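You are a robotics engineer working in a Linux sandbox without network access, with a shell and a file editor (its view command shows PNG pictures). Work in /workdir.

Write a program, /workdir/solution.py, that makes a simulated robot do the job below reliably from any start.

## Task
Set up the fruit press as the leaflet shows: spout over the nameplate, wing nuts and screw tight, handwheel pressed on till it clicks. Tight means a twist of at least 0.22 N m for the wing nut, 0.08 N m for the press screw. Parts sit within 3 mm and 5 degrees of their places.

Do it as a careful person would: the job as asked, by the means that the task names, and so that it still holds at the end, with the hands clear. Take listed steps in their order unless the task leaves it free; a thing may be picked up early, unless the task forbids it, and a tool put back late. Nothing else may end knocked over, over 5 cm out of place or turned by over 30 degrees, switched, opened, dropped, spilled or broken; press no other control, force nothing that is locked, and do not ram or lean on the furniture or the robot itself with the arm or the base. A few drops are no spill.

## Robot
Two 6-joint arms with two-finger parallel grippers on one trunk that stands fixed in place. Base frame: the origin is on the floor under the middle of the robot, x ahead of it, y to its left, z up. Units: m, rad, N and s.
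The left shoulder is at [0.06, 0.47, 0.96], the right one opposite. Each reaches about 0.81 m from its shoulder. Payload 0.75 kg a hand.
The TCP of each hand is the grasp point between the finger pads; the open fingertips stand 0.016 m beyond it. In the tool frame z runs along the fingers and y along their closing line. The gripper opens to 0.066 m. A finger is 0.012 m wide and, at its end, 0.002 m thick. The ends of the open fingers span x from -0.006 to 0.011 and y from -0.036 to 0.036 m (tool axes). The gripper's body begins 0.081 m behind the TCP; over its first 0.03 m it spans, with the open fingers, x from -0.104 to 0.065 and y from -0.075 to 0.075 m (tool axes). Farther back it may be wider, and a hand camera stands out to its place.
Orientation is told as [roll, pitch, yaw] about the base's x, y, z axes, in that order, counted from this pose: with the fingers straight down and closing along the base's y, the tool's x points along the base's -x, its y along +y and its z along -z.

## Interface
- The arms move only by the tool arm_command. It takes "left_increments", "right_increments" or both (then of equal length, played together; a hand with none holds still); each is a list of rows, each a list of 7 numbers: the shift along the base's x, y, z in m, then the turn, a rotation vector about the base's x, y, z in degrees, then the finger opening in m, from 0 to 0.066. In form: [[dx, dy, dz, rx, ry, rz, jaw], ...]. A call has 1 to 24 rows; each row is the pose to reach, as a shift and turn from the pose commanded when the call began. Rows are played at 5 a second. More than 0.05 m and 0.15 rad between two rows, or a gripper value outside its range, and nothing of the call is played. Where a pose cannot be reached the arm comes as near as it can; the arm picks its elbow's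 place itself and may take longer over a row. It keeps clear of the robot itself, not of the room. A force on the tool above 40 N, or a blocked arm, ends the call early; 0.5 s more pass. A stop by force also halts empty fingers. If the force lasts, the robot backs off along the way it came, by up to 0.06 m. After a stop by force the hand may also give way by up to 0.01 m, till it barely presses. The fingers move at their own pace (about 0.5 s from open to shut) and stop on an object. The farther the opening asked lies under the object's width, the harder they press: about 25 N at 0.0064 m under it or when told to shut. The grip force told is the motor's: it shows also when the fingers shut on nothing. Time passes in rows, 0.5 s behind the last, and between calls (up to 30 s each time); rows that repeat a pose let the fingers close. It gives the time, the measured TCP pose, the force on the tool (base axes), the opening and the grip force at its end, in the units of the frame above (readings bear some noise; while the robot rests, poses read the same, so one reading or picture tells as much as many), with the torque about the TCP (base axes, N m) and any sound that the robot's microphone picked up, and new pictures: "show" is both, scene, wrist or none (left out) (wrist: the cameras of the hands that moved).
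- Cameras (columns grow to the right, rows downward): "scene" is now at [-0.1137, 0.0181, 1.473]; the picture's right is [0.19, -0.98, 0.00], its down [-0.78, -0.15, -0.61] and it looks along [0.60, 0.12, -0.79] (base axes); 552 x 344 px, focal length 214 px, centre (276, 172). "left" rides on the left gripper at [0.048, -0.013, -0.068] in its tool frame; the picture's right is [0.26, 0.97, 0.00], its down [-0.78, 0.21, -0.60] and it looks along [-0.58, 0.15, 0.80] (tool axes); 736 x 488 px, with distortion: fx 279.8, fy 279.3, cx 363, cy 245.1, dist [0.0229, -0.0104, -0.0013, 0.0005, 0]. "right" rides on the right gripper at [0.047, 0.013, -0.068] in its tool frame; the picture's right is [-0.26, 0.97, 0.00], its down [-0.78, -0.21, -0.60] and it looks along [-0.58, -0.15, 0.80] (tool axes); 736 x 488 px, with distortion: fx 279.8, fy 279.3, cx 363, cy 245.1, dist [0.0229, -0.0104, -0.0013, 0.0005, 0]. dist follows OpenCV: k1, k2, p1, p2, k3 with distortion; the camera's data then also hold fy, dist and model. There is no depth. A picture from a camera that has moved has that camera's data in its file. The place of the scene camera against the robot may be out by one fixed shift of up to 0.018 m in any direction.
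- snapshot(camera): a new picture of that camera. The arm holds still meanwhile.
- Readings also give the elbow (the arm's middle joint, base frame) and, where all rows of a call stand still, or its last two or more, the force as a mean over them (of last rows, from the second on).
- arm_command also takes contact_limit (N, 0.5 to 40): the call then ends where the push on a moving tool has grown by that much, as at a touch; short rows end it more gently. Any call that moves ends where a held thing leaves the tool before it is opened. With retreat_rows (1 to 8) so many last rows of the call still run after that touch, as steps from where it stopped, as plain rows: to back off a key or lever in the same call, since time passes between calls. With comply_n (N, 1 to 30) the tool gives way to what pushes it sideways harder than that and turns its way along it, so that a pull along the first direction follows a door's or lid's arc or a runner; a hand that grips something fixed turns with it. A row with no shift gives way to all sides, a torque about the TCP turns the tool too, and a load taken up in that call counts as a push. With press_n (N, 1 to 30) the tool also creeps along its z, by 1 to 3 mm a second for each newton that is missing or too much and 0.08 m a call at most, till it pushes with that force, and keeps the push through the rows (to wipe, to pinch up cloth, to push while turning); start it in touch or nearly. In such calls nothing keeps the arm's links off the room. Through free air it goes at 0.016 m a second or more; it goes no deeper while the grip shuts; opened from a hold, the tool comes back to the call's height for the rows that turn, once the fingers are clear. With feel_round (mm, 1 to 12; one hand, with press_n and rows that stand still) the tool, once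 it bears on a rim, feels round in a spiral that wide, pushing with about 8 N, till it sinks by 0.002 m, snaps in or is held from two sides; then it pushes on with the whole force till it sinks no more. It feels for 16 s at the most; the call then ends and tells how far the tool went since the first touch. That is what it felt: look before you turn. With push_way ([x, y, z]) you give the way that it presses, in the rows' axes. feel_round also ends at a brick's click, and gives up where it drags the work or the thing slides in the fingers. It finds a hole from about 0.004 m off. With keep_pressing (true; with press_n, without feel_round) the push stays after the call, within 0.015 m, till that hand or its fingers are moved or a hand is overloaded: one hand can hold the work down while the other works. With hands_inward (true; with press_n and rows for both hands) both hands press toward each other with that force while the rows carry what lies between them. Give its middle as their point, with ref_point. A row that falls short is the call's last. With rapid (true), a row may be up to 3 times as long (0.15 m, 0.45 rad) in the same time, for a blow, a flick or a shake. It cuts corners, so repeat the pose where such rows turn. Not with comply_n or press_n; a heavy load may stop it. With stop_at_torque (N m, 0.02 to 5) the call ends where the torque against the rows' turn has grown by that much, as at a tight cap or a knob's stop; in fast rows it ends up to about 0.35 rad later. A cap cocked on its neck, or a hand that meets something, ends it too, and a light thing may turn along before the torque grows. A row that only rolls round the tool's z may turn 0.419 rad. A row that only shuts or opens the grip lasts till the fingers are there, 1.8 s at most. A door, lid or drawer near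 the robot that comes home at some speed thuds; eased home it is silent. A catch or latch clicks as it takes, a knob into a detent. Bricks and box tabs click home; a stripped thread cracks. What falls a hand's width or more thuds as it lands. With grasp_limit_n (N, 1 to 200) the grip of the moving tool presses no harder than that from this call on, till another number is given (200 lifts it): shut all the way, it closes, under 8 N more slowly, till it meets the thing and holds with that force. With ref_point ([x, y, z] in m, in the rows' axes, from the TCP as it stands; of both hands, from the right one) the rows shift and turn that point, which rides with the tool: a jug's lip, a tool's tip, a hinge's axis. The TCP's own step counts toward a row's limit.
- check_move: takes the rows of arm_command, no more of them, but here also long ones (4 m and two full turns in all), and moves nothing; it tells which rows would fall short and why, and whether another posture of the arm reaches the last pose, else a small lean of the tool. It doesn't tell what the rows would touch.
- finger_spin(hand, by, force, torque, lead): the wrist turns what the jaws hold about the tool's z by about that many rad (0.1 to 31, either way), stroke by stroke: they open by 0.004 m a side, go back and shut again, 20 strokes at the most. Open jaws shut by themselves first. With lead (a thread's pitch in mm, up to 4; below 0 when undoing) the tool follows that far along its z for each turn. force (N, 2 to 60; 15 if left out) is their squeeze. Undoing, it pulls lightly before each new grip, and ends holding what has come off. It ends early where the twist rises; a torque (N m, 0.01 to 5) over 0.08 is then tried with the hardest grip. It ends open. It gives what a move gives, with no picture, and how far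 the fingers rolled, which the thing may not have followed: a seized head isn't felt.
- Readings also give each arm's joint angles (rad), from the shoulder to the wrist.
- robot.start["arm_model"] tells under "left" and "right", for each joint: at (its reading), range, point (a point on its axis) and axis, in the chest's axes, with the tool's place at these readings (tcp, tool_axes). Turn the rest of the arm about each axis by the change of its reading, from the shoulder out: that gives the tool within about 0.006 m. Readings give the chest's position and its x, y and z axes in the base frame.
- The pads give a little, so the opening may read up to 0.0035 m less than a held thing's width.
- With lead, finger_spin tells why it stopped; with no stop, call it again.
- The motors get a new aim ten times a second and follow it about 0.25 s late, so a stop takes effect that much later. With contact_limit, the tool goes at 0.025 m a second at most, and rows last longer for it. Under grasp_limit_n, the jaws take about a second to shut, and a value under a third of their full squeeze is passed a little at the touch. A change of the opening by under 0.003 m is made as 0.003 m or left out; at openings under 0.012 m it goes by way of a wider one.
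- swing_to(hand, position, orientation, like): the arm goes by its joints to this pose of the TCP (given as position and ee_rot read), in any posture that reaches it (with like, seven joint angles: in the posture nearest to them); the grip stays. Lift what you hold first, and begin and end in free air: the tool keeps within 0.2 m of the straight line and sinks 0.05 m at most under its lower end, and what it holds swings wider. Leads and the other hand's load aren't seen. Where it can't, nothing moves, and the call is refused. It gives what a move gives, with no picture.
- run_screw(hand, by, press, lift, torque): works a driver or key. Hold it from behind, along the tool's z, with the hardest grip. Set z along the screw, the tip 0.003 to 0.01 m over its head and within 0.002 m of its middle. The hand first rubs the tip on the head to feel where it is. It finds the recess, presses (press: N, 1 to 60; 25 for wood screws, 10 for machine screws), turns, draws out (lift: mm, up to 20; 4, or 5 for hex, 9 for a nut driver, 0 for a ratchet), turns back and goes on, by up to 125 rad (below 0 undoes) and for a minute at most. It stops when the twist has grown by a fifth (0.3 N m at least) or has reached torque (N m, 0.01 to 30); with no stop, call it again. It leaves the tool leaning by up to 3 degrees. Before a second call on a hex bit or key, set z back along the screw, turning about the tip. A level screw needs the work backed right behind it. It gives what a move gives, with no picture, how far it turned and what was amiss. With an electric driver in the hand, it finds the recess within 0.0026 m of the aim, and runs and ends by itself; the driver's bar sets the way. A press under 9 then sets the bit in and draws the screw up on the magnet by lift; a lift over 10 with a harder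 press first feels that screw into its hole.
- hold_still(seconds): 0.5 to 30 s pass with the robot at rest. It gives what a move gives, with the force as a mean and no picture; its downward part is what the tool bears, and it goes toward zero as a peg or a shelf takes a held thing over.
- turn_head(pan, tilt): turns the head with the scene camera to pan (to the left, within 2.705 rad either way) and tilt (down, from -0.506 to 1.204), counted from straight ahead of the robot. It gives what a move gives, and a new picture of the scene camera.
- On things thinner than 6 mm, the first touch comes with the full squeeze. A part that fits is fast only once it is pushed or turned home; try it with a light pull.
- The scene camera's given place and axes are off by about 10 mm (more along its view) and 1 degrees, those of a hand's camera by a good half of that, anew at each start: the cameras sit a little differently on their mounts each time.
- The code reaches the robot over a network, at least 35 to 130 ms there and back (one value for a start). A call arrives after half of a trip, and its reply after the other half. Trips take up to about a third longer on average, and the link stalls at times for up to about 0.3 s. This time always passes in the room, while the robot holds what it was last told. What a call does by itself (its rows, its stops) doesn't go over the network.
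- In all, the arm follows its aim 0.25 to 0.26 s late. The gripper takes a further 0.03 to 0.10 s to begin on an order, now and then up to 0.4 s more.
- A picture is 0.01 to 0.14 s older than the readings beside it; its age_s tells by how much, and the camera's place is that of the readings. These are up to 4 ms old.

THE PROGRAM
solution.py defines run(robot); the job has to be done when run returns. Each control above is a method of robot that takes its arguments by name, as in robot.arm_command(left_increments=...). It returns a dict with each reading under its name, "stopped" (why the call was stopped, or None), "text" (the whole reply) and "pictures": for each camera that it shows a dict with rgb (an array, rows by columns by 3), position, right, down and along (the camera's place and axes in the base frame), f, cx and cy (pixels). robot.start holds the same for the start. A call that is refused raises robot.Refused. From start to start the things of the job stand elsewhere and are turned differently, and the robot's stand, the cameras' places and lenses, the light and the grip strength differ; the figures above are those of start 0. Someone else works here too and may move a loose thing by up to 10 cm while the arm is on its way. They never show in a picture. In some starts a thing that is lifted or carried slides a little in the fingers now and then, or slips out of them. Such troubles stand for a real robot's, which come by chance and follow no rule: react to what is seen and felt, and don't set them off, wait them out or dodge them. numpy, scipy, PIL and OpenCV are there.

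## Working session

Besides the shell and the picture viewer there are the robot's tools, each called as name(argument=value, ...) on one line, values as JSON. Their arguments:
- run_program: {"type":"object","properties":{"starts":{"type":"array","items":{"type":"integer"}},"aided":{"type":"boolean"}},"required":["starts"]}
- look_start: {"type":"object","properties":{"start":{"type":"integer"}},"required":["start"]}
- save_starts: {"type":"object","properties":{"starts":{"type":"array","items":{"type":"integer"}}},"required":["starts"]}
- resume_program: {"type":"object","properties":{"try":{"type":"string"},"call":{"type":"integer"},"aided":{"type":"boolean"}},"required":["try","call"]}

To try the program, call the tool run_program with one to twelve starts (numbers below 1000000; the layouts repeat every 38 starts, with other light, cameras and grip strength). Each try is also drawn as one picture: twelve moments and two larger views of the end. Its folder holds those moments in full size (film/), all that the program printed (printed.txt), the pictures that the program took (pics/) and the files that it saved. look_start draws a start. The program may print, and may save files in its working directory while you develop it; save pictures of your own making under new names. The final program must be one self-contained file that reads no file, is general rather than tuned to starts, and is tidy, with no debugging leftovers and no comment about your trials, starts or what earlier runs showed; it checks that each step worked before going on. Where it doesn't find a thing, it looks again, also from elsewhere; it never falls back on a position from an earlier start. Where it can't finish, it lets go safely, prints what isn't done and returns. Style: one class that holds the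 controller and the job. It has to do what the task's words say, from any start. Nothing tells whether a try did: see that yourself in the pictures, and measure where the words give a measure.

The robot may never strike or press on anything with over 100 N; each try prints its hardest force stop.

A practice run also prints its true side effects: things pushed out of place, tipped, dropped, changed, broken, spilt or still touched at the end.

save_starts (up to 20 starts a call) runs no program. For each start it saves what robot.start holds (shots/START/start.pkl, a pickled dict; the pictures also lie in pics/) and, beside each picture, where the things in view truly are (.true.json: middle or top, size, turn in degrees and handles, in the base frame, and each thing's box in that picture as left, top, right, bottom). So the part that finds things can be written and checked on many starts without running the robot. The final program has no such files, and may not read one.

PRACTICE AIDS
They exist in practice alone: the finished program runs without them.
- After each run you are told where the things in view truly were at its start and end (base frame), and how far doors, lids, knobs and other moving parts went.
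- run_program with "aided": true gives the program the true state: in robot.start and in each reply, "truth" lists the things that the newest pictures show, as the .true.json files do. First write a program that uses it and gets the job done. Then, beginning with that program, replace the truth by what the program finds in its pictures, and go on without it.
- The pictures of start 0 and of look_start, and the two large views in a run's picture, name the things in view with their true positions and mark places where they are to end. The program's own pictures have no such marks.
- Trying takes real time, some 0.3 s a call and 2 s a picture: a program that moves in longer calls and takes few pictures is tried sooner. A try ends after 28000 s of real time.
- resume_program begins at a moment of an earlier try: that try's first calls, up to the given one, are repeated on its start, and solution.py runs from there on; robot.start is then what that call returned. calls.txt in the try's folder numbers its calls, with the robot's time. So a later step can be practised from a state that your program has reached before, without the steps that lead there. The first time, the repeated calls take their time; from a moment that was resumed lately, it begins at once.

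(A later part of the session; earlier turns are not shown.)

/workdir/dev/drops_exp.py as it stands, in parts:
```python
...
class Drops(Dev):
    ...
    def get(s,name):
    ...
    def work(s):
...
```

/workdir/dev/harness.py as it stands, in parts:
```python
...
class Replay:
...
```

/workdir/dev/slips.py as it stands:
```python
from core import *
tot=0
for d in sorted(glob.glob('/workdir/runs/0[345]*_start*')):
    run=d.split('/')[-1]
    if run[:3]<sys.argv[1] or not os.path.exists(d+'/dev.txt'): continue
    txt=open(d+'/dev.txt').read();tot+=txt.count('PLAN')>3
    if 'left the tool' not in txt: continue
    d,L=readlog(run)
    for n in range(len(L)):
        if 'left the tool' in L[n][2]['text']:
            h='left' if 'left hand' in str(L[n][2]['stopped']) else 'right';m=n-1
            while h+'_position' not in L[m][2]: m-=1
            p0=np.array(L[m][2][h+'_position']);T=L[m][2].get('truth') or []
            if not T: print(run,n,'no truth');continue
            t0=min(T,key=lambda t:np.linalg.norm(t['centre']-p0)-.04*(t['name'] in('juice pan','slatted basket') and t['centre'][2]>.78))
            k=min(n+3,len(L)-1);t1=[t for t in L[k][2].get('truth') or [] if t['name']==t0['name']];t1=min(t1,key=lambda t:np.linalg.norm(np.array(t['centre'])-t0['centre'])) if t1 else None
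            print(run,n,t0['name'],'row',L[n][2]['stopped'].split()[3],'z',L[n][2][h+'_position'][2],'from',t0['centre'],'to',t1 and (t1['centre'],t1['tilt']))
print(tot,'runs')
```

```bash
cd /workdir/dev; time python3 slips.py 030 2>&1 | grep -v "^043" | cut -c1-200
```

```text
033_start10 124 press base row 3 z 0.8203 from [0.436, 0.061, 0.833] to ([0.433, 0.059, 0.833], 0)
033_start24 66 press base row 3 z 0.8339 from [0.506, -0.042, 0.833] to ([0.501, -0.044, 0.833], 0)
035_start117 579 wing nut row 4 z 0.9692 from [0.391, 0.055, 0.923] to ([0.381, 0.059, 0.923], 0)
037_start115 726 press screw row 6 z 0.9176 from [0.365, -0.218, 0.784] to ([0.343, -0.197, 0.751], 79)
037_start118 242 juice pan row 4 z 0.8221 from [0.562, 0.34, 0.778] to ([0.564, 0.334, 0.752], 0)
037_start132 243 slatted basket row 8 z 0.9747 from [0.307, -0.497, 0.807] to ([0.423, -0.471, 0.775], 0)
038_start160 156 slatted basket row 10 z 1.0061 from [0.52, -0.296, 0.805] to ([0.558, -0.189, 0.775], 0)
038_start160 291 thrust block row 12 z 0.964 from [0.235, 0.273, 0.786] to ([0.283, 0.172, 0.753], 0)
038_start161 138 juice pan row 4 z 0.7958 from [0.494, 0.365, 0.752] to ([0.49, 0.365, 0.752], 0)
038_start161 158 juice pan row 5 z 0.7982 from [0.482, 0.365, 0.752] to ([0.483, 0.369, 0.752], 0)
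038_start161 452 wing nut row 4 z 0.7913 from [0.37, 0.164, 0.75] to ([0.372, 0.159, 0.75], 0)
038_start162 66 press screw row 5 z 0.8378 from [0.443, -0.051, 0.782] to ([0.487, -0.128, 0.751], 79)
038_start162 218 juice pan row 5 z 0.8991 from [0.616, 0.433, 0.781] to ([0.588, 0.453, 0.758], 4)
038_start165 641 wing nut row 24 z 0.9243 from [0.402, -0.157, 0.916] to ([0.398, -0.159, 0.916], 0)
039_start198 711 press screw row 4 z 0.79 from [0.424, -0.514, 0.751] to ([0.407, -0.499, 0.751], 79)
039_start200 438 press beam row 11 z 0.9146 from [0.432, 0.532, 0.782] to ([0.509, 0.302, 0.752], 0)
041_start247 783 press screw row 6 z 0.8548 from [0.313, -0.463, 0.782] to ([0.458, -0.516, 0.751], 79)
041_start249 924 handwheel row 5 z 0.9218 from [0.429, -0.379, 0.783] to ([0.478, -0.351, 0.75], 180)
041_start249 972 press screw row 3 z 0.9564 from [0.352, 0.007, 0.913] to ([0.351, 0.007, 0.913], 0)
041_start251 350 juice pan row 5 z 0.7983 from [0.614, 0.319, 0.752] to ([0.61, 0.32, 0.752], 0)
041_start251 542 juice pan row 5 z 0.8557 from [0.601, 0.318, 0.782] to ([0.61, 0.298, 0.752], 0)
041_start253 821 press screw row 4 z 0.7989 from [0.282, -0.401, 0.751] to ([0.315, -0.41, 0.751], 79)
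041_start253 1001 handwheel row 4 z 0.7929 from [0.264, -0.281, 0.75] to ([0.267, -0.276, 0.75], 0)
041_start256 718 wing nut row 7 z 0.9091 from [0.511, -0.395, 0.782] to ([0.52, -0.278, 0.75], 0)
042_start258 240 apple pulp bag row 4 z 0.8642 from [0.599, -0.375, 0.798] to ([0.589, -0.328, 0.77], 0)
042_start263 889 handwheel row 12 z 0.9933 from [0.355, -0.196, 0.782] to ([0.368, -0.146, 0.75], 0)
042_start283 241 apple pulp bag row 5 z 0.8345 from [0.447, -0.361, 0.77] to ([0.445, -0.366, 0.77], 0)
042_start283 378 press beam row 4 z 0.7929 from [0.331, 0.572, 0.752] to ([0.327, 0.57, 0.752], 0)
042_start283 1014 handwheel row 9 z 0.9802 from [0.26, -0.258, 0.783] to ([0.431, -0.384, 0.75], 180)
042_start283 1138 handwheel row 4 z 0.7927 from [0.458, -0.375, 0.75] to ([0.454, -0.377, 0.75], 180)
042_start283 1234 handwheel row 2 z 0.9402 from [0.336, 0.043, 0.956] to ([0.353, -0.027, 0.92], 39)
042_start283 1237 press screw row 4 z 0.9659 from [0.334, 0.044, 0.913] to ([0.334, 0.044, 0.913], 0)
64 runs
real	0m3.172s
user	0m3.125s
sys	0m0.114s
```

```bash
cd /workdir; cat src/c_cam.py; cat dev/harness.py
```

```text
# ---------------------------------------------------------------- pictures


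def camera_pose(picture):
    u, _, v = np.linalg.svd(np.array([picture["right"], picture["down"], picture["along"]]).T)
    return frame(u @ v, picture["position"])


def prepare(picture, gain=1.0):
    """A picture as brightness and two colour contrasts, with its lens."""
    rgb = np.asarray(picture["rgb"], np.float32)
    r, g, b = cv2.split(rgb * gain)
    tones = cv2.GaussianBlur(cv2.merge([(r + g + b) / 3, (r - g) * 1.2, ((r + g) / 2 - b) * 1.2]), (0, 0), 0.6)
    smooth = cv2.GaussianBlur(tones, (0, 0), 1.0)
    gx, gy = cv2.Sobel(smooth, -1, 1, 0) / 8, cv2.Sobel(smooth, -1, 0, 1) / 8
    xx, xy, yy = (gx * gx).sum(2), (gx * gy).sum(2), (gy * gy).sum(2)
    return Record(rgb=rgb, tones=tones, anchored=False, grain=np.dstack([xx - yy, 2 * xy]) / (xx + yy + 16)[..., None],
                  slope=np.sqrt(xx + yy), focal=np.array([picture["f"], picture["fy"]]),
                  centre=np.array([picture["cx"], picture["cy"]]), lens=np.array(picture["dist"], float))


def suited(view, name):
    """The picture as it suits a part: the bright steel of the screw has only faint edges."""
    return view.keen if name == "screw" else view


def project(view, points):
    depth = np.maximum(points[..., 2], 1e-4)
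    x, y, k = points[..., 0] / depth, points[..., 1] / depth, view.lens
    r = np.minimum(x * x + y * y, 3.0)
    gain = 1 + r * (k[0] + r * (k[1] + r * k[4]))
    return np.stack([x * gain + 2 * k[2] * x * y + k[3] * (r + 2 * x * x),
                     y * gain + k[2] * (r + 2 * y * y) + 2 * k[3] * x * y], -1) * view.focal + view.centre


def rays(view, pixels):
    matrix = np.array([[view.focal[0], 0, view.centre[0]], [0, view.focal[1], view.centre[1]], [0, 0, 1]])
    flat = cv2.undistortPoints(np.array(pixels, float).reshape(-1, 1, 2), matrix, view.lens).reshape(-1, 2)
    return np.c_[flat, np.ones(len(flat))]


def sample(image, pixels, border=cv2.BORDER_REPLICATE):
    return cv2.remap(image, pixels.astype(np.float32), None, cv2.INTER_LINEAR, borderMode=border)


def commonest(colours):
    """The middle one of the colours that have the commonest hue."""
    hues = np.diff(np.log(colours + 1))
    tree = cKDTree(hues)
    return np.median(colours[max(tree.query_ball_point(hues[::len(hues) // 200 + 1], 0.04), key=len)], 0)


def in_sight(view, points):
    """Which points, given in the camera's frame, lie within the picture."""
    pixels = project(view, points)
    return (points[..., 2] > 0.01) & ((pixels > 3) & (pixels < np.array(view.rgb.shape[1::-1]) - 4)).all(-1)


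def visible_edges(view, shape, pose, others=()):
    """Indices, points, pixels and normals of the edges that show; poses are in the camera's frame."""
    eye = inverse(pose)[:3, 3]
    edges = contour(shape, eye)
    index = np.flatnonzero(np.isfinite(edges[:, 0]))
    index = index[in_sight(view, apply(pose, edges[index, :3]))]
    index = index[~hidden(shape, edges[index, :3], eye, -0.0002)]
    for other, other_pose in others:
        back = inverse(other_pose)
        index = index[~hidden(other, apply(back @ pose, edges[index, :3]), back[:3, 3], 0.0007)]
    points = edges[index, :3]
    pixels = project(view, apply(pose, points))
    along = project(view, apply(pose, points + edges[index, 3:] * 1e-4)) - pixels
    along /= np.linalg.norm(along, axis=1, keepdims=True) + 1e-12
    return index, points, pixels, along[:, ::-1] * [-1, 1]


def nearest_edges(view, pixels, normals, reach):
    """For each pixel, how far along its normal the likeliest edge lies, and how much to trust it."""
    steps = np.arange(-reach - 1, reach + 1.01, 0.5)
    spots = pixels[:, None] + steps[:, None] * normals[:, None]
    profile = sum(sample(view.tones, spots + k * normals[:, None, ::-1] * [1, -1]) for k in (-1, 0, 1)) / 3
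    slope = np.linalg.norm(profile[:, 2:] - profile[:, :-2], axis=2)
    middle, steps = slope[:, 1:-1], steps[2:-2]
    peak = (middle >= slope[:, :-2]) & (middle > slope[:, 2:])
    best = (peak * np.minimum(middle, 20 + 0.2 * middle) * np.exp(-((steps / reach) ** 2))).argmax(1)
    row = np.arange(len(best))
    a, b, c = slope[row, best], slope[row, best + 1], slope[row, best + 2]
    found = peak[row, best]
    return steps[best] + found * 0.25 * (a - c) / np.minimum(a - 2 * b + c, -1e-6), found * np.clip((b - 2) / 6, 0, 1)


def edge_rates(view, pose, points, normals):
    """How each edge point moves along its normal as the shape steps in its own frame."""
    seen = apply(pose, points)
    pixels = project(view, seen)
    rate = np.stack([((project(view, seen + 1e-5 * axis) - pixels) * normals).sum(1) for axis in pose[:3, :3].T], 1)
    return pixels, np.c_[rate, np.cross(points, rate)] / 1e-5


def agreement(view, pixels, normals):
    """How well the picture's grain runs along an outline, for each of its placings."""
    nx, ny = normals.T
    return (sample(view.grain, pixels, cv2.BORDER_CONSTANT) * np.c_[nx * nx - ny * ny, 2 * nx * ny]).sum(2).mean(1)


def fit_edges(view, shape, pose, prior, information, others=(), reaches=(6, 4, 3, 2, 2)):
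    """Draws the shape onto the picture's edges; gives its pose, how well it matches and how sure that is."""
    for reach in reaches:
        index, points, pixels, normals = visible_edges(view, shape, pose, others)
        if len(points) < 12:
            return Record(pose=pose, score=0.0, count=0, share=0.0, likeness=0.0)
        gap, trust = nearest_edges(view, pixels, normals, reach)
        targets = pixels + gap[:, None] * normals
        for width in (0.5, 0.3, 0.22, 0.22):
            pixels, rates = edge_rates(view, pose, points, normals)
            miss = ((targets - pixels) * normals).sum(1)
            weight = trust / (1 + (miss / (width * reach)) ** 2) ** 2
            total = (rates.T * weight) @ rates + information
            pose = pose @ step(np.linalg.solve(total, (rates.T * weight) @ miss - information @ between(prior, pose)))
    slack = 0.4 * reach * np.maximum(1, 0.15 / apply(pose, points)[:, 2])
    eye = inverse(pose)[:3, 3]
    edges = contour(shape, eye)[:, :3]
    whole = np.sum(~hidden(shape, edges[np.isfinite(edges[:, 0])], eye, -0.0002))
    return Record(pose=pose, information=total, score=np.mean(trust * (np.abs(miss) < slack)), count=len(points),
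                  share=len(points) / whole, likeness=agreement(view, pixels[None], normals)[0])


def best_steps(view, shape, pose, spread, others=()):
    """Lets swarms of small steps within the spread find where the shape's edges meet the picture's; the best first."""
    _, points, pixels, normals = (part[::2] for part in visible_edges(view, shape, pose, others))
    if len(points) < 12:
        return []
    scale, (nx, ny) = np.linalg.cholesky(spread), normals.T[..., None]
    rates = edge_rates(view, pose, points, normals)[1] @ scale
    offsets = np.arange(-64, 65)
    spots = pixels[:, None] + offsets[:, None] * normals[:, None]
    slope, grain = sample(view.slope, spots, cv2.BORDER_CONSTANT), sample(view.grain, spots)
    edges = (slope == cv2.dilate(slope, np.ones((1, 3)))) * np.clip(slope / 3, 0, 1)
    edges *= np.maximum(grain[..., 0] * (nx * nx - ny * ny) + grain[..., 1] * 2 * nx * ny, 0)
    chance = np.random.default_rng(0)
    swarms = chance.normal(0, 1.3, (8, 10, 6))
    for stride in np.geomspace(0.8, 0.06, 12):
        swarms = swarms.repeat(8, 1) + chance.normal(0, stride, (8, 80, 6))
        blur = np.maximum(0.5 * stride * np.linalg.norm(rates, axis=1), 1.0)[:, None]
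        near = np.max([np.roll(edges, k, 1) * np.exp(-0.5 * (k / blur) ** 2) for k in range(-12, 13)], 0)
        merit = near[np.arange(len(near)), np.clip(swarms @ rates.T + 64.5, 0, 128).astype(int)].mean(2)
        merit -= 0.002 * (swarms**2).sum(2)
        swarms = np.take_along_axis(swarms, np.argsort(-merit)[:, :10, None], 1)
    return [pose @ step(scale @ swarms[k, 0]) for k in np.argsort(-merit.max(1))[:2]]


def best_shift(view, shape, pose, radius, others=()):
    """Slides the shape's outline over the picture; gives the pose at which it matches best, and how well."""
    _, _, pixels, normals = visible_edges(view, shape, pose, others)
    if len(pixels) < 12:
        return pose, 0.0
    thin = max(1, len(pixels) // 150)
    shifts = np.mgrid[-radius:radius + 1:2, -radius:radius + 1:2].reshape(2, -1).T
    match = agreement(view, pixels[::thin] + shifts[:, None], normals[::thin])
    a, b = rays(view, [pixels.mean(0), pixels.mean(0) + shifts[match.argmax()]])
    return step(np.r_[0, 0, 0, np.cross(unit(a), unit(b))]) @ pose, float(match.max())


def fit_part(view, name, prior, spread, others, thorough=True):
    """Fits a part within the spread about a pose; a thorough fit tries more starts where the first leaves doubt."""
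    def fit_from(start, reaches):
        fit = fit_edges(view, shape, start, prior, information, others, np.maximum(reaches, 2 * PARTS[name].rough))
        fit.surprise = np.sqrt(between(prior, fit.pose) @ information @ between(prior, fit.pose))
        return fit

    view, shape, information = suited(view, name), PARTS[name].shape, np.linalg.inv(spread)
    blur = 280 * np.sqrt(np.linalg.eigvalsh(spread[:3, :3])[-1]) / np.linalg.norm(prior[:3, 3])
    start = best_shift(view, shape, prior, int(min(3 * blur, 70)), others)[0] if blur > 1.5 else prior
    best = fit_from(start, (10, 8, 6, 4, 3, 2, 2) if blur > 8 else (5, 4, 3, 2, 2))
    for again in (False, True):
        if thorough and (0.45 < best.score < 0.72 if again else best.score < 0.9):
            starts = best_steps(view, shape, best.pose if again else prior, spread, others)
            best = max([best] + [fit_from(start, (4, 3, 2, 2)) for start in starts], key=lambda fit: fit.score - 0.015 * fit.surprise)
    return best


import pickle,cv2,numpy as np,time,traceback
np.set_printoptions(precision=4,suppress=True,linewidth=170)
class Logger:
    "robot proxy: logs all calls for offline replay"
    def __init__(s,robot):
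        s._r=robot;s.Refused=robot.Refused;s.start=robot.start;s.log=[];s.truth={};s._f=open('log.pkl','wb');s.n=-1;s._note('start',{},robot.start)
    def _note(s,name,kw,r):
        s.n+=1;r=dict(r);pics=r.get('pictures') or {}
        for c,p in pics.items(): cv2.imwrite(f'im{s.n:04d}_{c}.png',p['rgb'][:,:,::-1])
        r['pictures']={c:{k:v for k,v in p.items() if k!='rgb'} for c,p in pics.items()}
        pickle.dump((name,kw,r),s._f);s._f.flush()
    def __getattr__(s,name):
        def f(**kw):
            r=getattr(s._r,name)(**kw);s._note(name,kw,r);return r
        return f
def readlog(run):
    import glob
    d=glob.glob(f'/workdir/runs/{run}*')[0];L=[]
    with open(d+'/log.pkl','rb') as f:
        try:
            while 1: L.append(pickle.load(f))
        except EOFError: pass
    return d,L
def withpics(d,L,n):
    r=dict(L[n][2]);r['pictures']={c:{**p,'rgb':cv2.imread(f'{d}/im{n:04d}_{c}.png')[:,:,::-1].copy()} for c,p in r['pictures'].items()};return r
class End(BaseException): pass
class Replay:
    class Refused(Exception): pass
    def __init__(s,run,until=10**9): s.d,s.L=readlog(run);s.n=0;s.until=until;s.start=withpics(s.d,s.L,0)
    def __getattr__(s,name):
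        def f(**kw):
            s.n+=1
            if s.n>=len(s.L) or s.n>s.until: raise End()
            if s.L[s.n][0]!=name: print('DIVERGED at',s.n,name,s.L[s.n][0]);raise End()
            return withpics(s.d,s.L,s.n)
        return f
NAMES={'press base':'base','juice pan':'pan','slatted basket':'basket','apple pulp bag':'bag','pressing plate':'plate','thrust block':'block','press beam':'beam','wing nut':'nut','press screw':'screw','handwheel':'wheel','screw holder':'holder'}
def mosaic(ims,out='/workdir/dev/v.png',cols=3):
    H=max(i.shape[0] for i in ims);W=max(i.shape[1] for i in ims)
    ims=[cv2.copyMakeBorder(i,0,H-i.shape[0],0,W-i.shape[1],cv2.BORDER_CONSTANT) for i in ims]
    while len(ims)%cols: ims.append(ims[0]*0)
    cv2.imwrite(out,np.vstack([np.hstack(ims[i:i+cols]) for i in range(0,len(ims),cols)]))
def overlay(rgb,pixels,scale=2,box=None,label='',centre=None):
    im=cv2.resize(rgb[:,:,::-1],None,fx=scale,fy=scale,interpolation=cv2.INTER_CUBIC)
    for u in pixels: cv2.circle(im,tuple(((u+.5)*scale*8-4).astype(int)),7,(0,255,0),-1,cv2.LINE_AA,3)
    if box:
        c=np.array(centre)*scale if centre is not None else (pixels.min(0)+pixels.max(0))/2*scale if len(pixels) else np.array([300,200])
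        im=cv2.getRectSubPix(im,box,tuple(map(float,c)))
    im=cv2.rotate(im,cv2.ROTATE_180);cv2.putText(im,str(label),(3,14),0,.5,(0,255,255),1);return im
```

```bash
cd /workdir; for d in runs/043_*; do echo "== $d"; grep -E " (DROP|OUT|PIC) " $d/dev.txt | grep -v "OUT .*\[\]" | awk '{ if ($2=="DROP") {last=$0} else if ($2=="OUT") {if (last!="") print last; last=""; print} else print $1,$2,$3}' | cut -c1-170 | awk '/PIC/{printf "%s ", $1; next}{print}'; done 2>&1 | head -120
```

```text
== runs/043_start304
698 DROP nut1 slip [0.44 0.16 1.01] [([0.466, 0.205, 0.75], 0), ([0.482, -0.371, 0.75], 0)]
716 OUT nut1 [([0.466, 0.205, 0.75], 0), ([0.482, -0.371, 0.75], 0)]
734 DROP nut2 slip [ 0.4  -0.04  0.98] [([0.466, 0.205, 0.75], 0), ([0.398, -0.031, 0.93], 24)]
819 OUT nut2 [([0.466, 0.205, 0.75], 0), ([0.398, -0.031, 0.93], 24)]
822 824 826 == runs/043_start305
202 DROP basket slip [ 0.41 -0.08  0.97] [([0.306, -0.16, 0.795], 27)]
526 OUT bag [([0.566, -0.452, 0.77], 0)]
528 530 532 658 OUT plate [([0.497, 0.391, 0.763], 0)]
661 663 665 803 OUT block [([0.391, 0.279, 0.753], 0)]
806 808 810 932 OUT beam [([0.386, 0.174, 0.752], 0)]
935 937 939 1067 OUT wheel [([0.405, -0.501, 0.75], 0)]
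1069 1071 1073 1200 OUT nut1 [([0.365, 0.39, 0.75], 0), ([0.592, -0.339, 0.75], 0)]
1333 OUT nut2 [([0.365, 0.39, 0.75], 0), ([0.592, -0.339, 0.75], 0)]
== runs/043_start307
255 DROP bag slip [ 0.41 -0.06  0.94] [([0.408, -0.059, 0.817], 32)]
562 OUT plate [([0.306, 0.26, 0.763], 0)]
565 567 569 696 OUT block [([0.513, 0.42, 0.753], 0)]
699 701 703 816 OUT beam [([0.526, 0.336, 0.752], 0)]
819 821 823 938 OUT wheel [([0.315, -0.487, 0.75], 0)]
940 942 1062 OUT nut1 [([0.393, -0.245, 0.75], 0), ([0.335, -0.397, 0.75], 0)]
1188 OUT nut2 [([0.393, -0.245, 0.75], 0), ([0.335, -0.397, 0.75], 0)]
== runs/043_start310
285 DROP bag slip [ 0.35 -0.08  0.94] [([0.532, -0.154, 0.769], 141)]
598 OUT plate [([0.444, 0.298, 0.763], 0)]
601 603 605 732 OUT block [([0.374, 0.19, 0.753], 0)]
735 737 739 858 OUT beam [([0.419, -0.437, 0.752], 0)]
860 862 864 982 OUT wheel [([0.313, -0.377, 0.75], 0)]
984 986 1120 OUT nut1 [([0.395, 0.115, 0.75], 0), ([0.369, -0.303, 0.75], 0)]
1252 OUT nut2 [([0.395, 0.115, 0.75], 0), ([0.369, -0.303, 0.75], 0)]
== runs/043_start312
837 DROP nut1 slip [ 0.37 -0.08  0.97] [([0.367, -0.04, 0.916], 0), ([0.245, -0.198, 0.75], 0)]
934 OUT nut1 [([0.367, -0.04, 0.916], 0), ([0.245, -0.198, 0.75], 0)]
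936 938 940 1016 DROP nut2 toss [ 0.53 -0.41  0.82] [([0.367, -0.04, 0.916], 0), ([0.565, -0.337, 0.75], 180)]
1138 OUT nut2 [([0.367, -0.04, 0.916], 0), ([0.565, -0.337, 0.75], 180)]
1140 1142 1144 1146 1148 1150 == runs/043_start314
273 DROP basket slip [ 0.38 -0.05  1.02] [([0.521, -0.092, 0.79], 19)]
558 OUT bag [([0.405, -0.237, 0.77], 0)]
561 563 565 676 OUT plate [([0.462, 0.443, 0.763], 0)]
678 680 682 814 OUT block [([0.365, 0.397, 0.753], 0)]
816 818 820 946 OUT beam [([0.491, 0.534, 0.752], 0)]
948 950 952 1234 DROP nut1 slip [0.46 0.23 0.94] [([0.417, 0.18, 0.749], 90), ([0.402, -0.327, 0.75], 0)]
1356 OUT nut1 [([0.417, 0.18, 0.749], 90), ([0.402, -0.327, 0.75], 0)]
1358 1427 DROP nut2 toss [ 0.37 -0.16  0.86] [([0.417, 0.18, 0.749], 90), ([0.498, -0.136, 0.75], 0)]
1450 OUT nut2 [([0.417, 0.18, 0.749], 90), ([0.498, -0.136, 0.75], 0)]
1452 == runs/043_start317
179 DROP basket slip [ 0.42 -0.1   0.89] [([0.382, -0.075, 0.809], 0)]
478 OUT bag [([0.524, -0.42, 0.77], 0)]
480 482 484 606 OUT plate [([0.443, 0.45, 0.763], 0)]
609 611 613 732 OUT block [([0.277, 0.163, 0.753], 0)]
735 852 OUT beam [([0.258, -0.159, 0.752], 0)]
854 974 OUT wheel [([0.608, -0.429, 0.75], 0)]
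976 978 980 1098 OUT nut1 [([0.37, 0.097, 0.75], 0), ([0.268, -0.328, 0.75], 0)]
1220 OUT nut2 [([0.37, 0.097, 0.75], 0), ([0.268, -0.328, 0.75], 0)]
== runs/043_start320
387 DROP block slip [0.35 0.06 0.92] [([0.407, 0.123, 0.783], 0)]
523 OUT block [([0.407, 0.123, 0.783], 0)]
525 749 DROP nut1 slip [ 0.39 -0.42  0.91] [([0.388, -0.404, 0.749], 90), ([0.606, 0.049, 0.75], 0)]
862 OUT nut1 [([0.388, -0.404, 0.749], 90), ([0.606, 0.049, 0.75], 0)]
865 867 869 913 DROP nut2 toss [0.59 0.52 0.83] [([0.388, -0.404, 0.749], 90), ([0.638, 0.552, 0.75], 180)]
1037 OUT nut2 [([0.388, -0.404, 0.749], 90)]
1040 1042 1044 == runs/043_start323
199 DROP basket slip [ 0.44 -0.12  1.06] [([0.418, -0.173, 0.812], 21)]
493 OUT bag [([0.629, -0.44, 0.77], 0)]
495 497 499 622 OUT plate [([0.515, 0.446, 0.763], 0)]
625 627 629 752 OUT block [([0.362, 0.278, 0.753], 0)]
755 757 759 884 OUT beam [([0.352, 0.361, 0.752], 0)]
887 889 891 1014 OUT wheel [([0.532, -0.542, 0.75], 0)]
1016 1018 1020 1146 OUT nut1 [([0.363, 0.171, 0.75], 0), ([0.438, -0.253, 0.75], 0)]
1262 OUT nut2 [([0.363, 0.171, 0.75], 0), ([0.438, -0.253, 0.75], 0)]
== runs/043_start326
277 DROP bag slip [0.35 0.03 0.95] [([0.529, -0.011, 0.769], 141)]
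619 OUT plate [([0.318, 0.357, 0.763], 0)]
621 623 625 767 OUT block [([0.597, 0.251, 0.753], 0)]
769 771 773 901 OUT beam [([0.58, 0.055, 0.752], 0)]
903 905 907 1049 OUT wheel [([0.456, -0.398, 0.75], 0)]
1052 1054 1056 1194 OUT nut1 [([0.402, 0.255, 0.75], 0), ([0.508, 0.265, 0.75], 0)]
1327 OUT nut2 [([0.402, 0.255, 0.75], 0), ([0.508, 0.265, 0.75], 0)]
== runs/043_start329
129 DROP basket slip [ 0.43 -0.08  0.94] [([0.416, -0.034, 0.813], 4)]
432 OUT bag [([0.304, -0.56, 0.77], 0)]
434 436 438 564 OUT plate [([0.295, 0.404, 0.763], 0)]
567 569 571 697 OUT block [([0.339, 0.179, 0.753], 0)]
700 702 704 833 OUT beam [([0.246, -0.101, 0.752], 0)]
959 OUT wheel [([0.264, -0.282, 0.75], 0)]
961 1088 OUT nut1 [([0.227, 0.085, 0.75], 0), ([0.533, -0.57, 0.75], 0)]
1216 OUT nut2 [([0.227, 0.085, 0.75], 0), ([0.533, -0.57, 0.75], 0)]
== runs/043_start336
935 DROP nut2 toss [ 0.57 -0.34  0.83] [([0.615, -0.283, 0.749], 90), ([0.42, -0.405, 0.75], 0)]
1043 OUT nut2 [([0.615, -0.283, 0.749], 90), ([0.42, -0.405, 0.75], 0)]
1045 1047 1049 
```

```bash
cd /workdir/dev; cp -r ../src ../data/src044; cat t6.py two.sh; cat ../src/f_tow.py | sed -n 1,205p
```

```text
import sys; sys.path.insert(0,'/workdir/dev')
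from core import *
from exp import draw_plan
for S in (list(range(38)) if len(sys.argv)<3 else eval(sys.argv[2]))[int(sys.argv[1])::2]:
  st=pickle.load(open(f'/workdir/shots/{S}/start.pkl','rb'));s=FruitPress(Record(start=st))
  P=truth_poses(S)
  if S==25: P['nut2']=at(.559,-.082,TABLE,2.2)
  if S==26: P['nut2']=at(.52,.554,TABLE,-2.16)
  s.table=hull_of(P);s.table[0][0]=max(P['holder'][0,3]-.19,.2)
  for n,p in P.items(): s.note(n,p,[.001]*6)
  t=time.time();print(S,end=' ');studs=[-.1,.1]
  R=[];FruitPress.log=lambda q,*a:R.append(f'\n   {a[1]} {[float(c) for c in a[2] if c>2.5]}');goal=s.plan_tow();print(round(time.time()-t),'s',end=' ');poses=s.tow_way(goal)
  print('tow',mm(offset(s.where['base'],goal))[[0,1,5]].astype(int),'jut',round(s.jut(goal)*1e3),end=' ')
  box=s.boxed_in(goal)
  for name in box+[n for n in s.in_way(poses) if n not in box]:
      c=s.plan_carry(name,[],poses)
      if c.cost==np.inf: print(name,'STUCK',end=' ');continue
      print(f'{name}{"#"*(name in box)}>{c.cost:.1f}',end=' ');s.where[name]=c.goal
  for k in range(20):
      if s.out_of_reach(s.where['base'])<0 and np.linalg.norm(s.next_pull(s.where['base'],goal)[1])<.02: break
      side,way=s.next_pull(s.where['base'],goal);h,g=s.plan_pull(side,way);print(h[0] if h else 'X',end='');s.where['base']=s.towed(s.where['base'],side,way)[-1]
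  for name in s.boxed_in(s.where['base']):
      c=s.plan_carry(name,[],[s.where['base']]);print(f' {name}##>{c.cost:.1f}',end=' ')
      if c.cost<np.inf: s.where[name]=c.goal
  draw_plan(S,P,s,Record(poses=poses));print(' |',end=' ')
  for name in ORDER:
    spec=PARTS[name];o=''
    if name=='nut1': s.find_missing=lambda:0;s.share_studs()
    for k in range(3):
      c=s.plan_carry(name,s.goals(name))
      if c.cost==np.inf:
        o+='FAIL';pts=s.obstacles(name);ev=list(itertools.product(HANDS,range(len(spec.grasps))))
        a=s.holds(name,s.alike(name,s.where[name]),.03,pts,ev,True);b=s.holds(name,s.goals(name),spec.entry-spec.proud+.012,pts,ev)
        pickle.dump({k:v for k,v in s.__dict__.items() if k not in('robot','find_missing')},open(f'/tmp/fail{S}{name}.pkl','wb'))
        f=lambda d:[(h[0],i,round(np.degrees(spec.grasps[i].lean)),round(float(d[h,i].cost),1)) for h,i in sorted(d,key=lambda k:d[k].cost)[:8]]
        print('\n',name,s.where[name][:2,3],round(np.degrees(yaw_of(s.where[name]))),'base',s.where['base'][:2,3],round(np.degrees(yaw_of(s.where['base']))),'\n src',f(a),'\n tgt',f(b));break
      o+=f'{c.hand[0]}{c.cost:.1f}'+('*' if c.way.drawback>.5 else '')+('' if c.last else '^' if c.goal[2,3]>.8 else '>');s.where[name]=c.goal
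      if c.last: break
    if len(o)>4 or o=='FAIL' or c.cost>2.6: print(name,o,end=' ')
    s.where[name]=s.place_of(name);s.fitted.append(name)
  print(*R*(len(R)>1),flush=True)
export OMP_NUM_THREADS=1 OPENBLAS_NUM_THREADS=1; cd /workdir/dev; (python3 $1 0 $2 > /tmp/o1 2>&1 & python3 $1 1 $2 >/tmp/o2 2>&1; wait); cat /tmp/o1 /tmp/o2
    # ------------------------------------------------------------ drawing the base within reach

    def span(self, point, hands=HANDS):
        return min(np.hypot(*(point - SHOULDER[hand])[:2]) for hand in hands)

    def nearest(self, point):
        return min(HANDS, key=lambda hand: self.span(point, [hand]))

    def out_of_reach(self, base):
        """By how much the worst of the studs and the middle is too far for an upright hand."""
        return max(self.span(apply(base, [side, 0, 0])) for side in (-0.1, 0.0, 0.1)) - UPRIGHT_REACH

    def jut(self, base):
        """By how much the base's corners jut out over the table's front edge."""
        return self.table[0][0] - base[0, 3] + np.abs(base[0, :2]) @ (0.129, 0.079)

    def overhang(self, base):
        """By how much the base stands too far to the front: for the robot's platform, or to rest firmly on the table."""
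        front = self.table[0][0]
        return max(self.jut(base) + PLATFORM[0] + 0.015 - front, front - base[0, 3] + max(0.06, 0.085 * abs(base[0, 0])))

    def next_pull(self, base, goal):
        """The post that has the farther way to go, and the next stretch of that way."""
        ways = {side: apply(goal, [side, 0, 0]) - apply(base, [side, 0, 0]) for side in (-0.1, 0.1)}
        side = max(ways, key=lambda key: (self.span(apply(base, [key, 0, 0])) < 0.73, np.linalg.norm(ways[key])))
        return side, ways[side] * [1, 1, 0] * min(1, 0.07 / (np.linalg.norm(ways[side]) + 1e-9))

    def towed(self, base, side, way):
        """The poses that the base passes as one post is drawn along a way."""
        poses, count = [base], int(np.linalg.norm(way) / 0.02) + 1
        for _ in range(count):
            turn = side * (poses[-1][:3, 1] @ way) / count / (0.12**2 + side**2)
            poses.append(at(*way / count) @ poses[-1] @ at(side, yaw=turn) @ at(-side))
        return poses[1:]

    def tow_way(self, goal):
        """The poses that the base passes on its way to a goal."""
        poses = [self.where["base"]]
        while len(poses) < 80 and np.linalg.norm(self.next_pull(poses[-1], goal)[1]) > 0.008:
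            poses += self.towed(poses[-1], *self.next_pull(poses[-1], goal))
        return poses

    def in_way(self, poses):
        """The things that the base would come near in passing these poses."""
        backs, names = np.array([inverse(pose)[:2] for pose in poses]), []
        for name in [name for name in self.where if name != "base"]:
            rim = backs[..., :3] @ apply(self.where[name], PARTS[name].footprint).T + backs[..., 3:]
            gaps = np.linalg.norm(np.maximum(np.abs(rim) - [[0.129], [0.079]], 0), axis=1).min(1)
            if gaps.min() < min(0.015, gaps[0] - 0.003):
                names.append(name)
        return names

    def boxed_in(self, goal):
        """The things that could hardly be taken any more from beside a press at the goal."""
        names = []
        for name in ORDER:
            if np.linalg.norm(offset(goal, self.where[name])[:2]) < 0.32:
                poses, every = self.alike(name, self.where[name]), choices(name)
                later = np.vstack([self.obstacles("base", *ORDER[:ORDER.index(name) + 1]), self.press_before(name, goal)])
                before, after = (min([np.inf] + [hold.cost for hold in self.holds(name, poses, 0.03, points, every, True).values()])
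                                 for points in (self.obstacles(name), later))
                if after > max(before + 1, 2.5):
                    names.append(name)
        return names

    def rehearse(self, goal):
        """How hard the carries would be with the base at a goal, worked out on a copy of what is known."""
        plan, costs = copy.copy(self), []
        plan.where, plan.fitted = dict(self.where), []
        for base in (self.where["base"], goal):
            plan.where["base"] = base
            for name in dict.fromkeys(plan.boxed_in(goal) + plan.in_way(plan.tow_way(goal))):
                carry = plan.plan_carry(name, [], plan.tow_way(goal))
                if carry.cost < np.inf:
                    plan.where[name] = carry.goal
                    costs.append(carry.cost)
            if plan.in_way(plan.tow_way(goal)):
                return np.inf
        for name in ORDER:
            if name == NUTS[0]:
                plan.share_studs()
            costs.append(min(plan.plan_carry(name, plan.goals(name)).cost, 50))
            plan.where[name] = plan.place_of(name)
            plan.fitted.append(name)
        self.log('REHEARSE', mm(offset(self.where['base'], goal))[[0, 1, 5]], np.round(costs, 1))
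        return np.maximum(np.array(costs) - 2, 0).sum()

    def tow_goals(self):
        """Places for the base within reach, with the work of getting it there; the easiest first."""
        base, options = self.where["base"], []
        grid = itertools.product(np.arange(0.28, 0.56, 0.01), np.arange(-0.2, 0.26, 0.015), np.arange(-10, 11) * PI / 18)
        for goal in [base] + [at(x, y, TABLE, yaw_of(base) + yaw) for x, y, yaw in grid]:
            if self.overhang(goal) < 0.01 * (goal is base) and self.out_of_reach(goal) < -0.008:
                ways = [np.linalg.norm(apply(goal, [side, 0, 0]) - apply(base, [side, 0, 0])) for side in STUDS]
                lopsided = max(self.span(goal[:3, 3], [hand]) - span for hand, span in zip(HANDS, (0.62, 0.58)))
                cost = 0.5 * sum(ways) + 0.1 * (goal is not base) + 0.1 * goal[0, 0] ** 2
                cost += np.maximum([lopsided, self.jut(goal), self.out_of_reach(goal) + 0.025], 0) @ (6, 1, 6)
                options.append(Record(cost=cost, goal=goal, checked=False))
        queue = [(option.cost, k) for k, option in enumerate(options)]
        heapq.heapify(queue)
        while queue:
            cost, k = heapq.heappop(queue)
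            if options[k].checked:
                yield cost, options[k].goal
                continue
            poses, options[k].checked = self.tow_way(options[k].goal), True
            if np.linalg.norm(offset(poses[-1], options[k].goal)[:2]) < 0.01 and max(map(self.overhang, poses)) < 0.012:
                names = self.in_way(poses)
                if "holder" not in names:
                    heapq.heappush(queue, (cost + 0.15 * (len(names) + ("pan" in names)), k))

    def plan_tow(self):
        """The place for the base that takes the least work, now and later."""
        best, tried = Record(cost=np.inf), []
        for cost, goal in self.tow_goals():
            if cost + 0.25 > best.cost or len(tried) >= (6 if best.cost < 2 else 20):
                break
            if all((np.abs(offset(goal, other)) > (0.03, 0.04, 1, 1, 1, 0.25)).any() for other in tried):
                tried.append(goal)
                best = min(best, Record(cost=cost + 0.05 * self.rehearse(goal), goal=goal), key=lambda option: option.cost)
        need(best.cost < np.inf, "there is no place within reach for the base")
        return best.goal

    def plan_pull(self, side, way):
        """The hand and the tool pose that hold a post best over a stretch."""
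        base, options = self.where["base"], []
        cloud = PARTS["base"].shape.cloud
        cloud = cloud[(np.hypot(cloud[:, 0] - side, cloud[:, 1]) > 0.01) | (cloud[:, 2] > 0.13)]
        loose, end = self.obstacles("base"), self.towed(base, side, way)[-1]
        for hand, height, turn, lean in itertools.product(HANDS, (0.075, 0.1), np.arange(-3, 4) * 0.35, (0.85, 1.0, 1.15, 1.3)):
            spot = apply(base, [side, 0, height])
            pose = pointing(spot, self.bearing(hand, spot) + turn, lean) @ at(-0.002, 0, 0.01)
            stations = (pose @ at(z=-0.06), pose, at(*way) @ pose)
            cost = max(self.strain(hand, station, 0.0) for station in stations) + 0.3 * abs(turn) + 10 * height
            options.append((cost, hand, stations))
        for cost, hand, stations in sorted(options, key=lambda option: option[0]):
            if cost < np.inf and all(
                    min(self.clearance(station, 0.05, np.vstack([loose, apply(place, cloud)])), self.headroom(station, 0.05)) > 0.008
                    for station, place in zip(stations, (base, base, end))):
                return hand, inverse(base) @ stations[1]
        return None, None

    def drag(self, hand, way):
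        """Draws what the hand holds along the table, leading the soft arm a little more with each move."""
        goal = at(*way) @ self.tool(hand)
        for _ in range(14):
            miss, now = offset(self.tool(hand), goal), self.measured(hand)
            left = miss[:3] @ unit(way)
            if left < 0.006 or self.width(hand) < 0.01 or np.linalg.norm(self.force(hand)) > 32:
                break
            miss[:3] -= unit(way) * max(left - 0.02, 0)
            lead = backward(hand, moved(now, miss)) - backward(hand, now)
            self.push(hand, offset(self.aim[hand], forward(hand, backward(hand, self.aim[hand]) + lead)))
        self.relax(hand)

    def pull(self, side, way):
        """Takes the base by a post, draws that along a way, and sees where the base has got to."""
        hand, grip = self.plan_pull(side, way)
        need(hand, "there is no way to hold a post of the base")
        self.stand_by(hand)
        self.jaw[hand] = 0.05
        self.travel(hand, self.where["base"] @ grip @ at(z=-0.06))
        view = self.picture(hand)
        need(self.sight(hand, view, "base").good, "the base is not where it was")
        self.check_neighbours(hand, view, "base")
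        self.settle(hand, self.where["base"] @ grip @ at(z=-0.04), 2 * FAIR, 1)
        self.settle(hand, self.where["base"] @ grip, 2 * FAIR, 2)
        self.set_jaw(hand, 0.0)
        start = self.tool(hand)
        self.drag(hand, way)
        drawn = offset(start, self.tool(hand))[:3] * [1, 1, 0]
        self.log('PULLED', hand, side, way, drawn, self.width(hand))
        poses = self.towed(self.where["base"], side, drawn)[::-1] + [self.where["base"]]
        self.set_jaw(hand, 0.05)
        self.nudge(hand, offset(self.tool(hand), self.tool(hand) @ at(z=-0.06)))
        need(self.sight_among(hand, self.picture(hand), "base", poses, [0.008, 0.01, 0.0005, 0.002, 0.002, 0.08]),
             "the base is not where it should have got to")

    def clear_for(self, goal):
        """Lays aside what a press at the goal would box in, as far as that can be reached."""
        for name in self.boxed_in(goal):
            poses = self.tow_way(goal)
            if self.plan_carry(name, [], poses).cost < np.inf:
                self.fetch(name, [], poses)

    def tow(self):
        """Clears the way and draws the empty base to where upright hands reach all of it."""
        self.find_missing()
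        goal = self.plan_tow()
        self.log('TOW', mm(offset(self.where['base'], goal)))
        self.clear_for(goal)
        for _ in range(25):
            self.find_missing()
            side, way = self.next_pull(self.where["base"], goal)
            if self.out_of_reach(self.where["base"]) < 0 and np.linalg.norm(way) < 0.02:
                return self.clear_for(self.where["base"])
            poses = self.tow_way(goal)
            for name in self.in_way(poses)[:1]:
                need(name != "holder", "the holder stands in the base's way")
                self.fetch(name, [], poses)
                break
            else:
                self.pull(side, way)
        need(False, "the base does not get within reach")
```

```bash
cd /workdir/dev; cat > t43.py <<'EOF'
import sys;sys.path.insert(0,'/workdir/dev')
from drops_exp import *
CASES=[('305',330),('304',822),('314',400),('312',1150),('323',330),('320',1046),('317',300),('336',1050),('329',260),('307',380),('310',400),('326',400)]
os.makedirs('/workdir/data/lost',exist_ok=True)
class D(Drops):
    def log(s,*a): pass
    def keep(s,*a): pass
    def mark(s,*a): pass
    def picture(s,hand):
        v=super().picture(hand)
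        if s.lost:
            T=s.reading.get('truth') or []
            pickle.dump(({k:x for k,x in s.__dict__.items() if k!='robot'},hand,v.rgb.astype(np.float16),{k:x for k,x in s.robot.L[s.robot.n][2]['pictures'][hand].items()},T),open(f'/workdir/data/lost/{s.tag}_{s.robot.n:04d}.pkl','wb'))
        return v
os.chdir('/tmp')
for tag,until in CASES[int(sys.argv[1])::2]:
    t=time.time();r=Replay('043_start'+tag,until);s=D(r);s.tag=tag
    try: s.work()
    except End: pass
    print(tag,r.n,round(time.time()-t),flush=True)
EOF
df -h /workdir | tail -1; nproc; (sh two.sh t43.py > /tmp/t43.out 2>&1 &) ; sleep 240; cat /tmp/o1 /tmp/o2; ls ../data/lost | wc -l
```

```text
/dev/vda        252G   19G   63G  23% /
2
put on the basket: not found: basket
put on the basket: not found: basket
305 331 95
put on the basket: not found: basket
put on the basket: not found: basket
314 401 105
get block: not found: block
get block: not found: block
get nut1: there is no way to carry the nut1
get nut1: there is no way to carry the nut1
get nut2: not found: nut2
get nut2: not found: nut2
304 823 181
209
```

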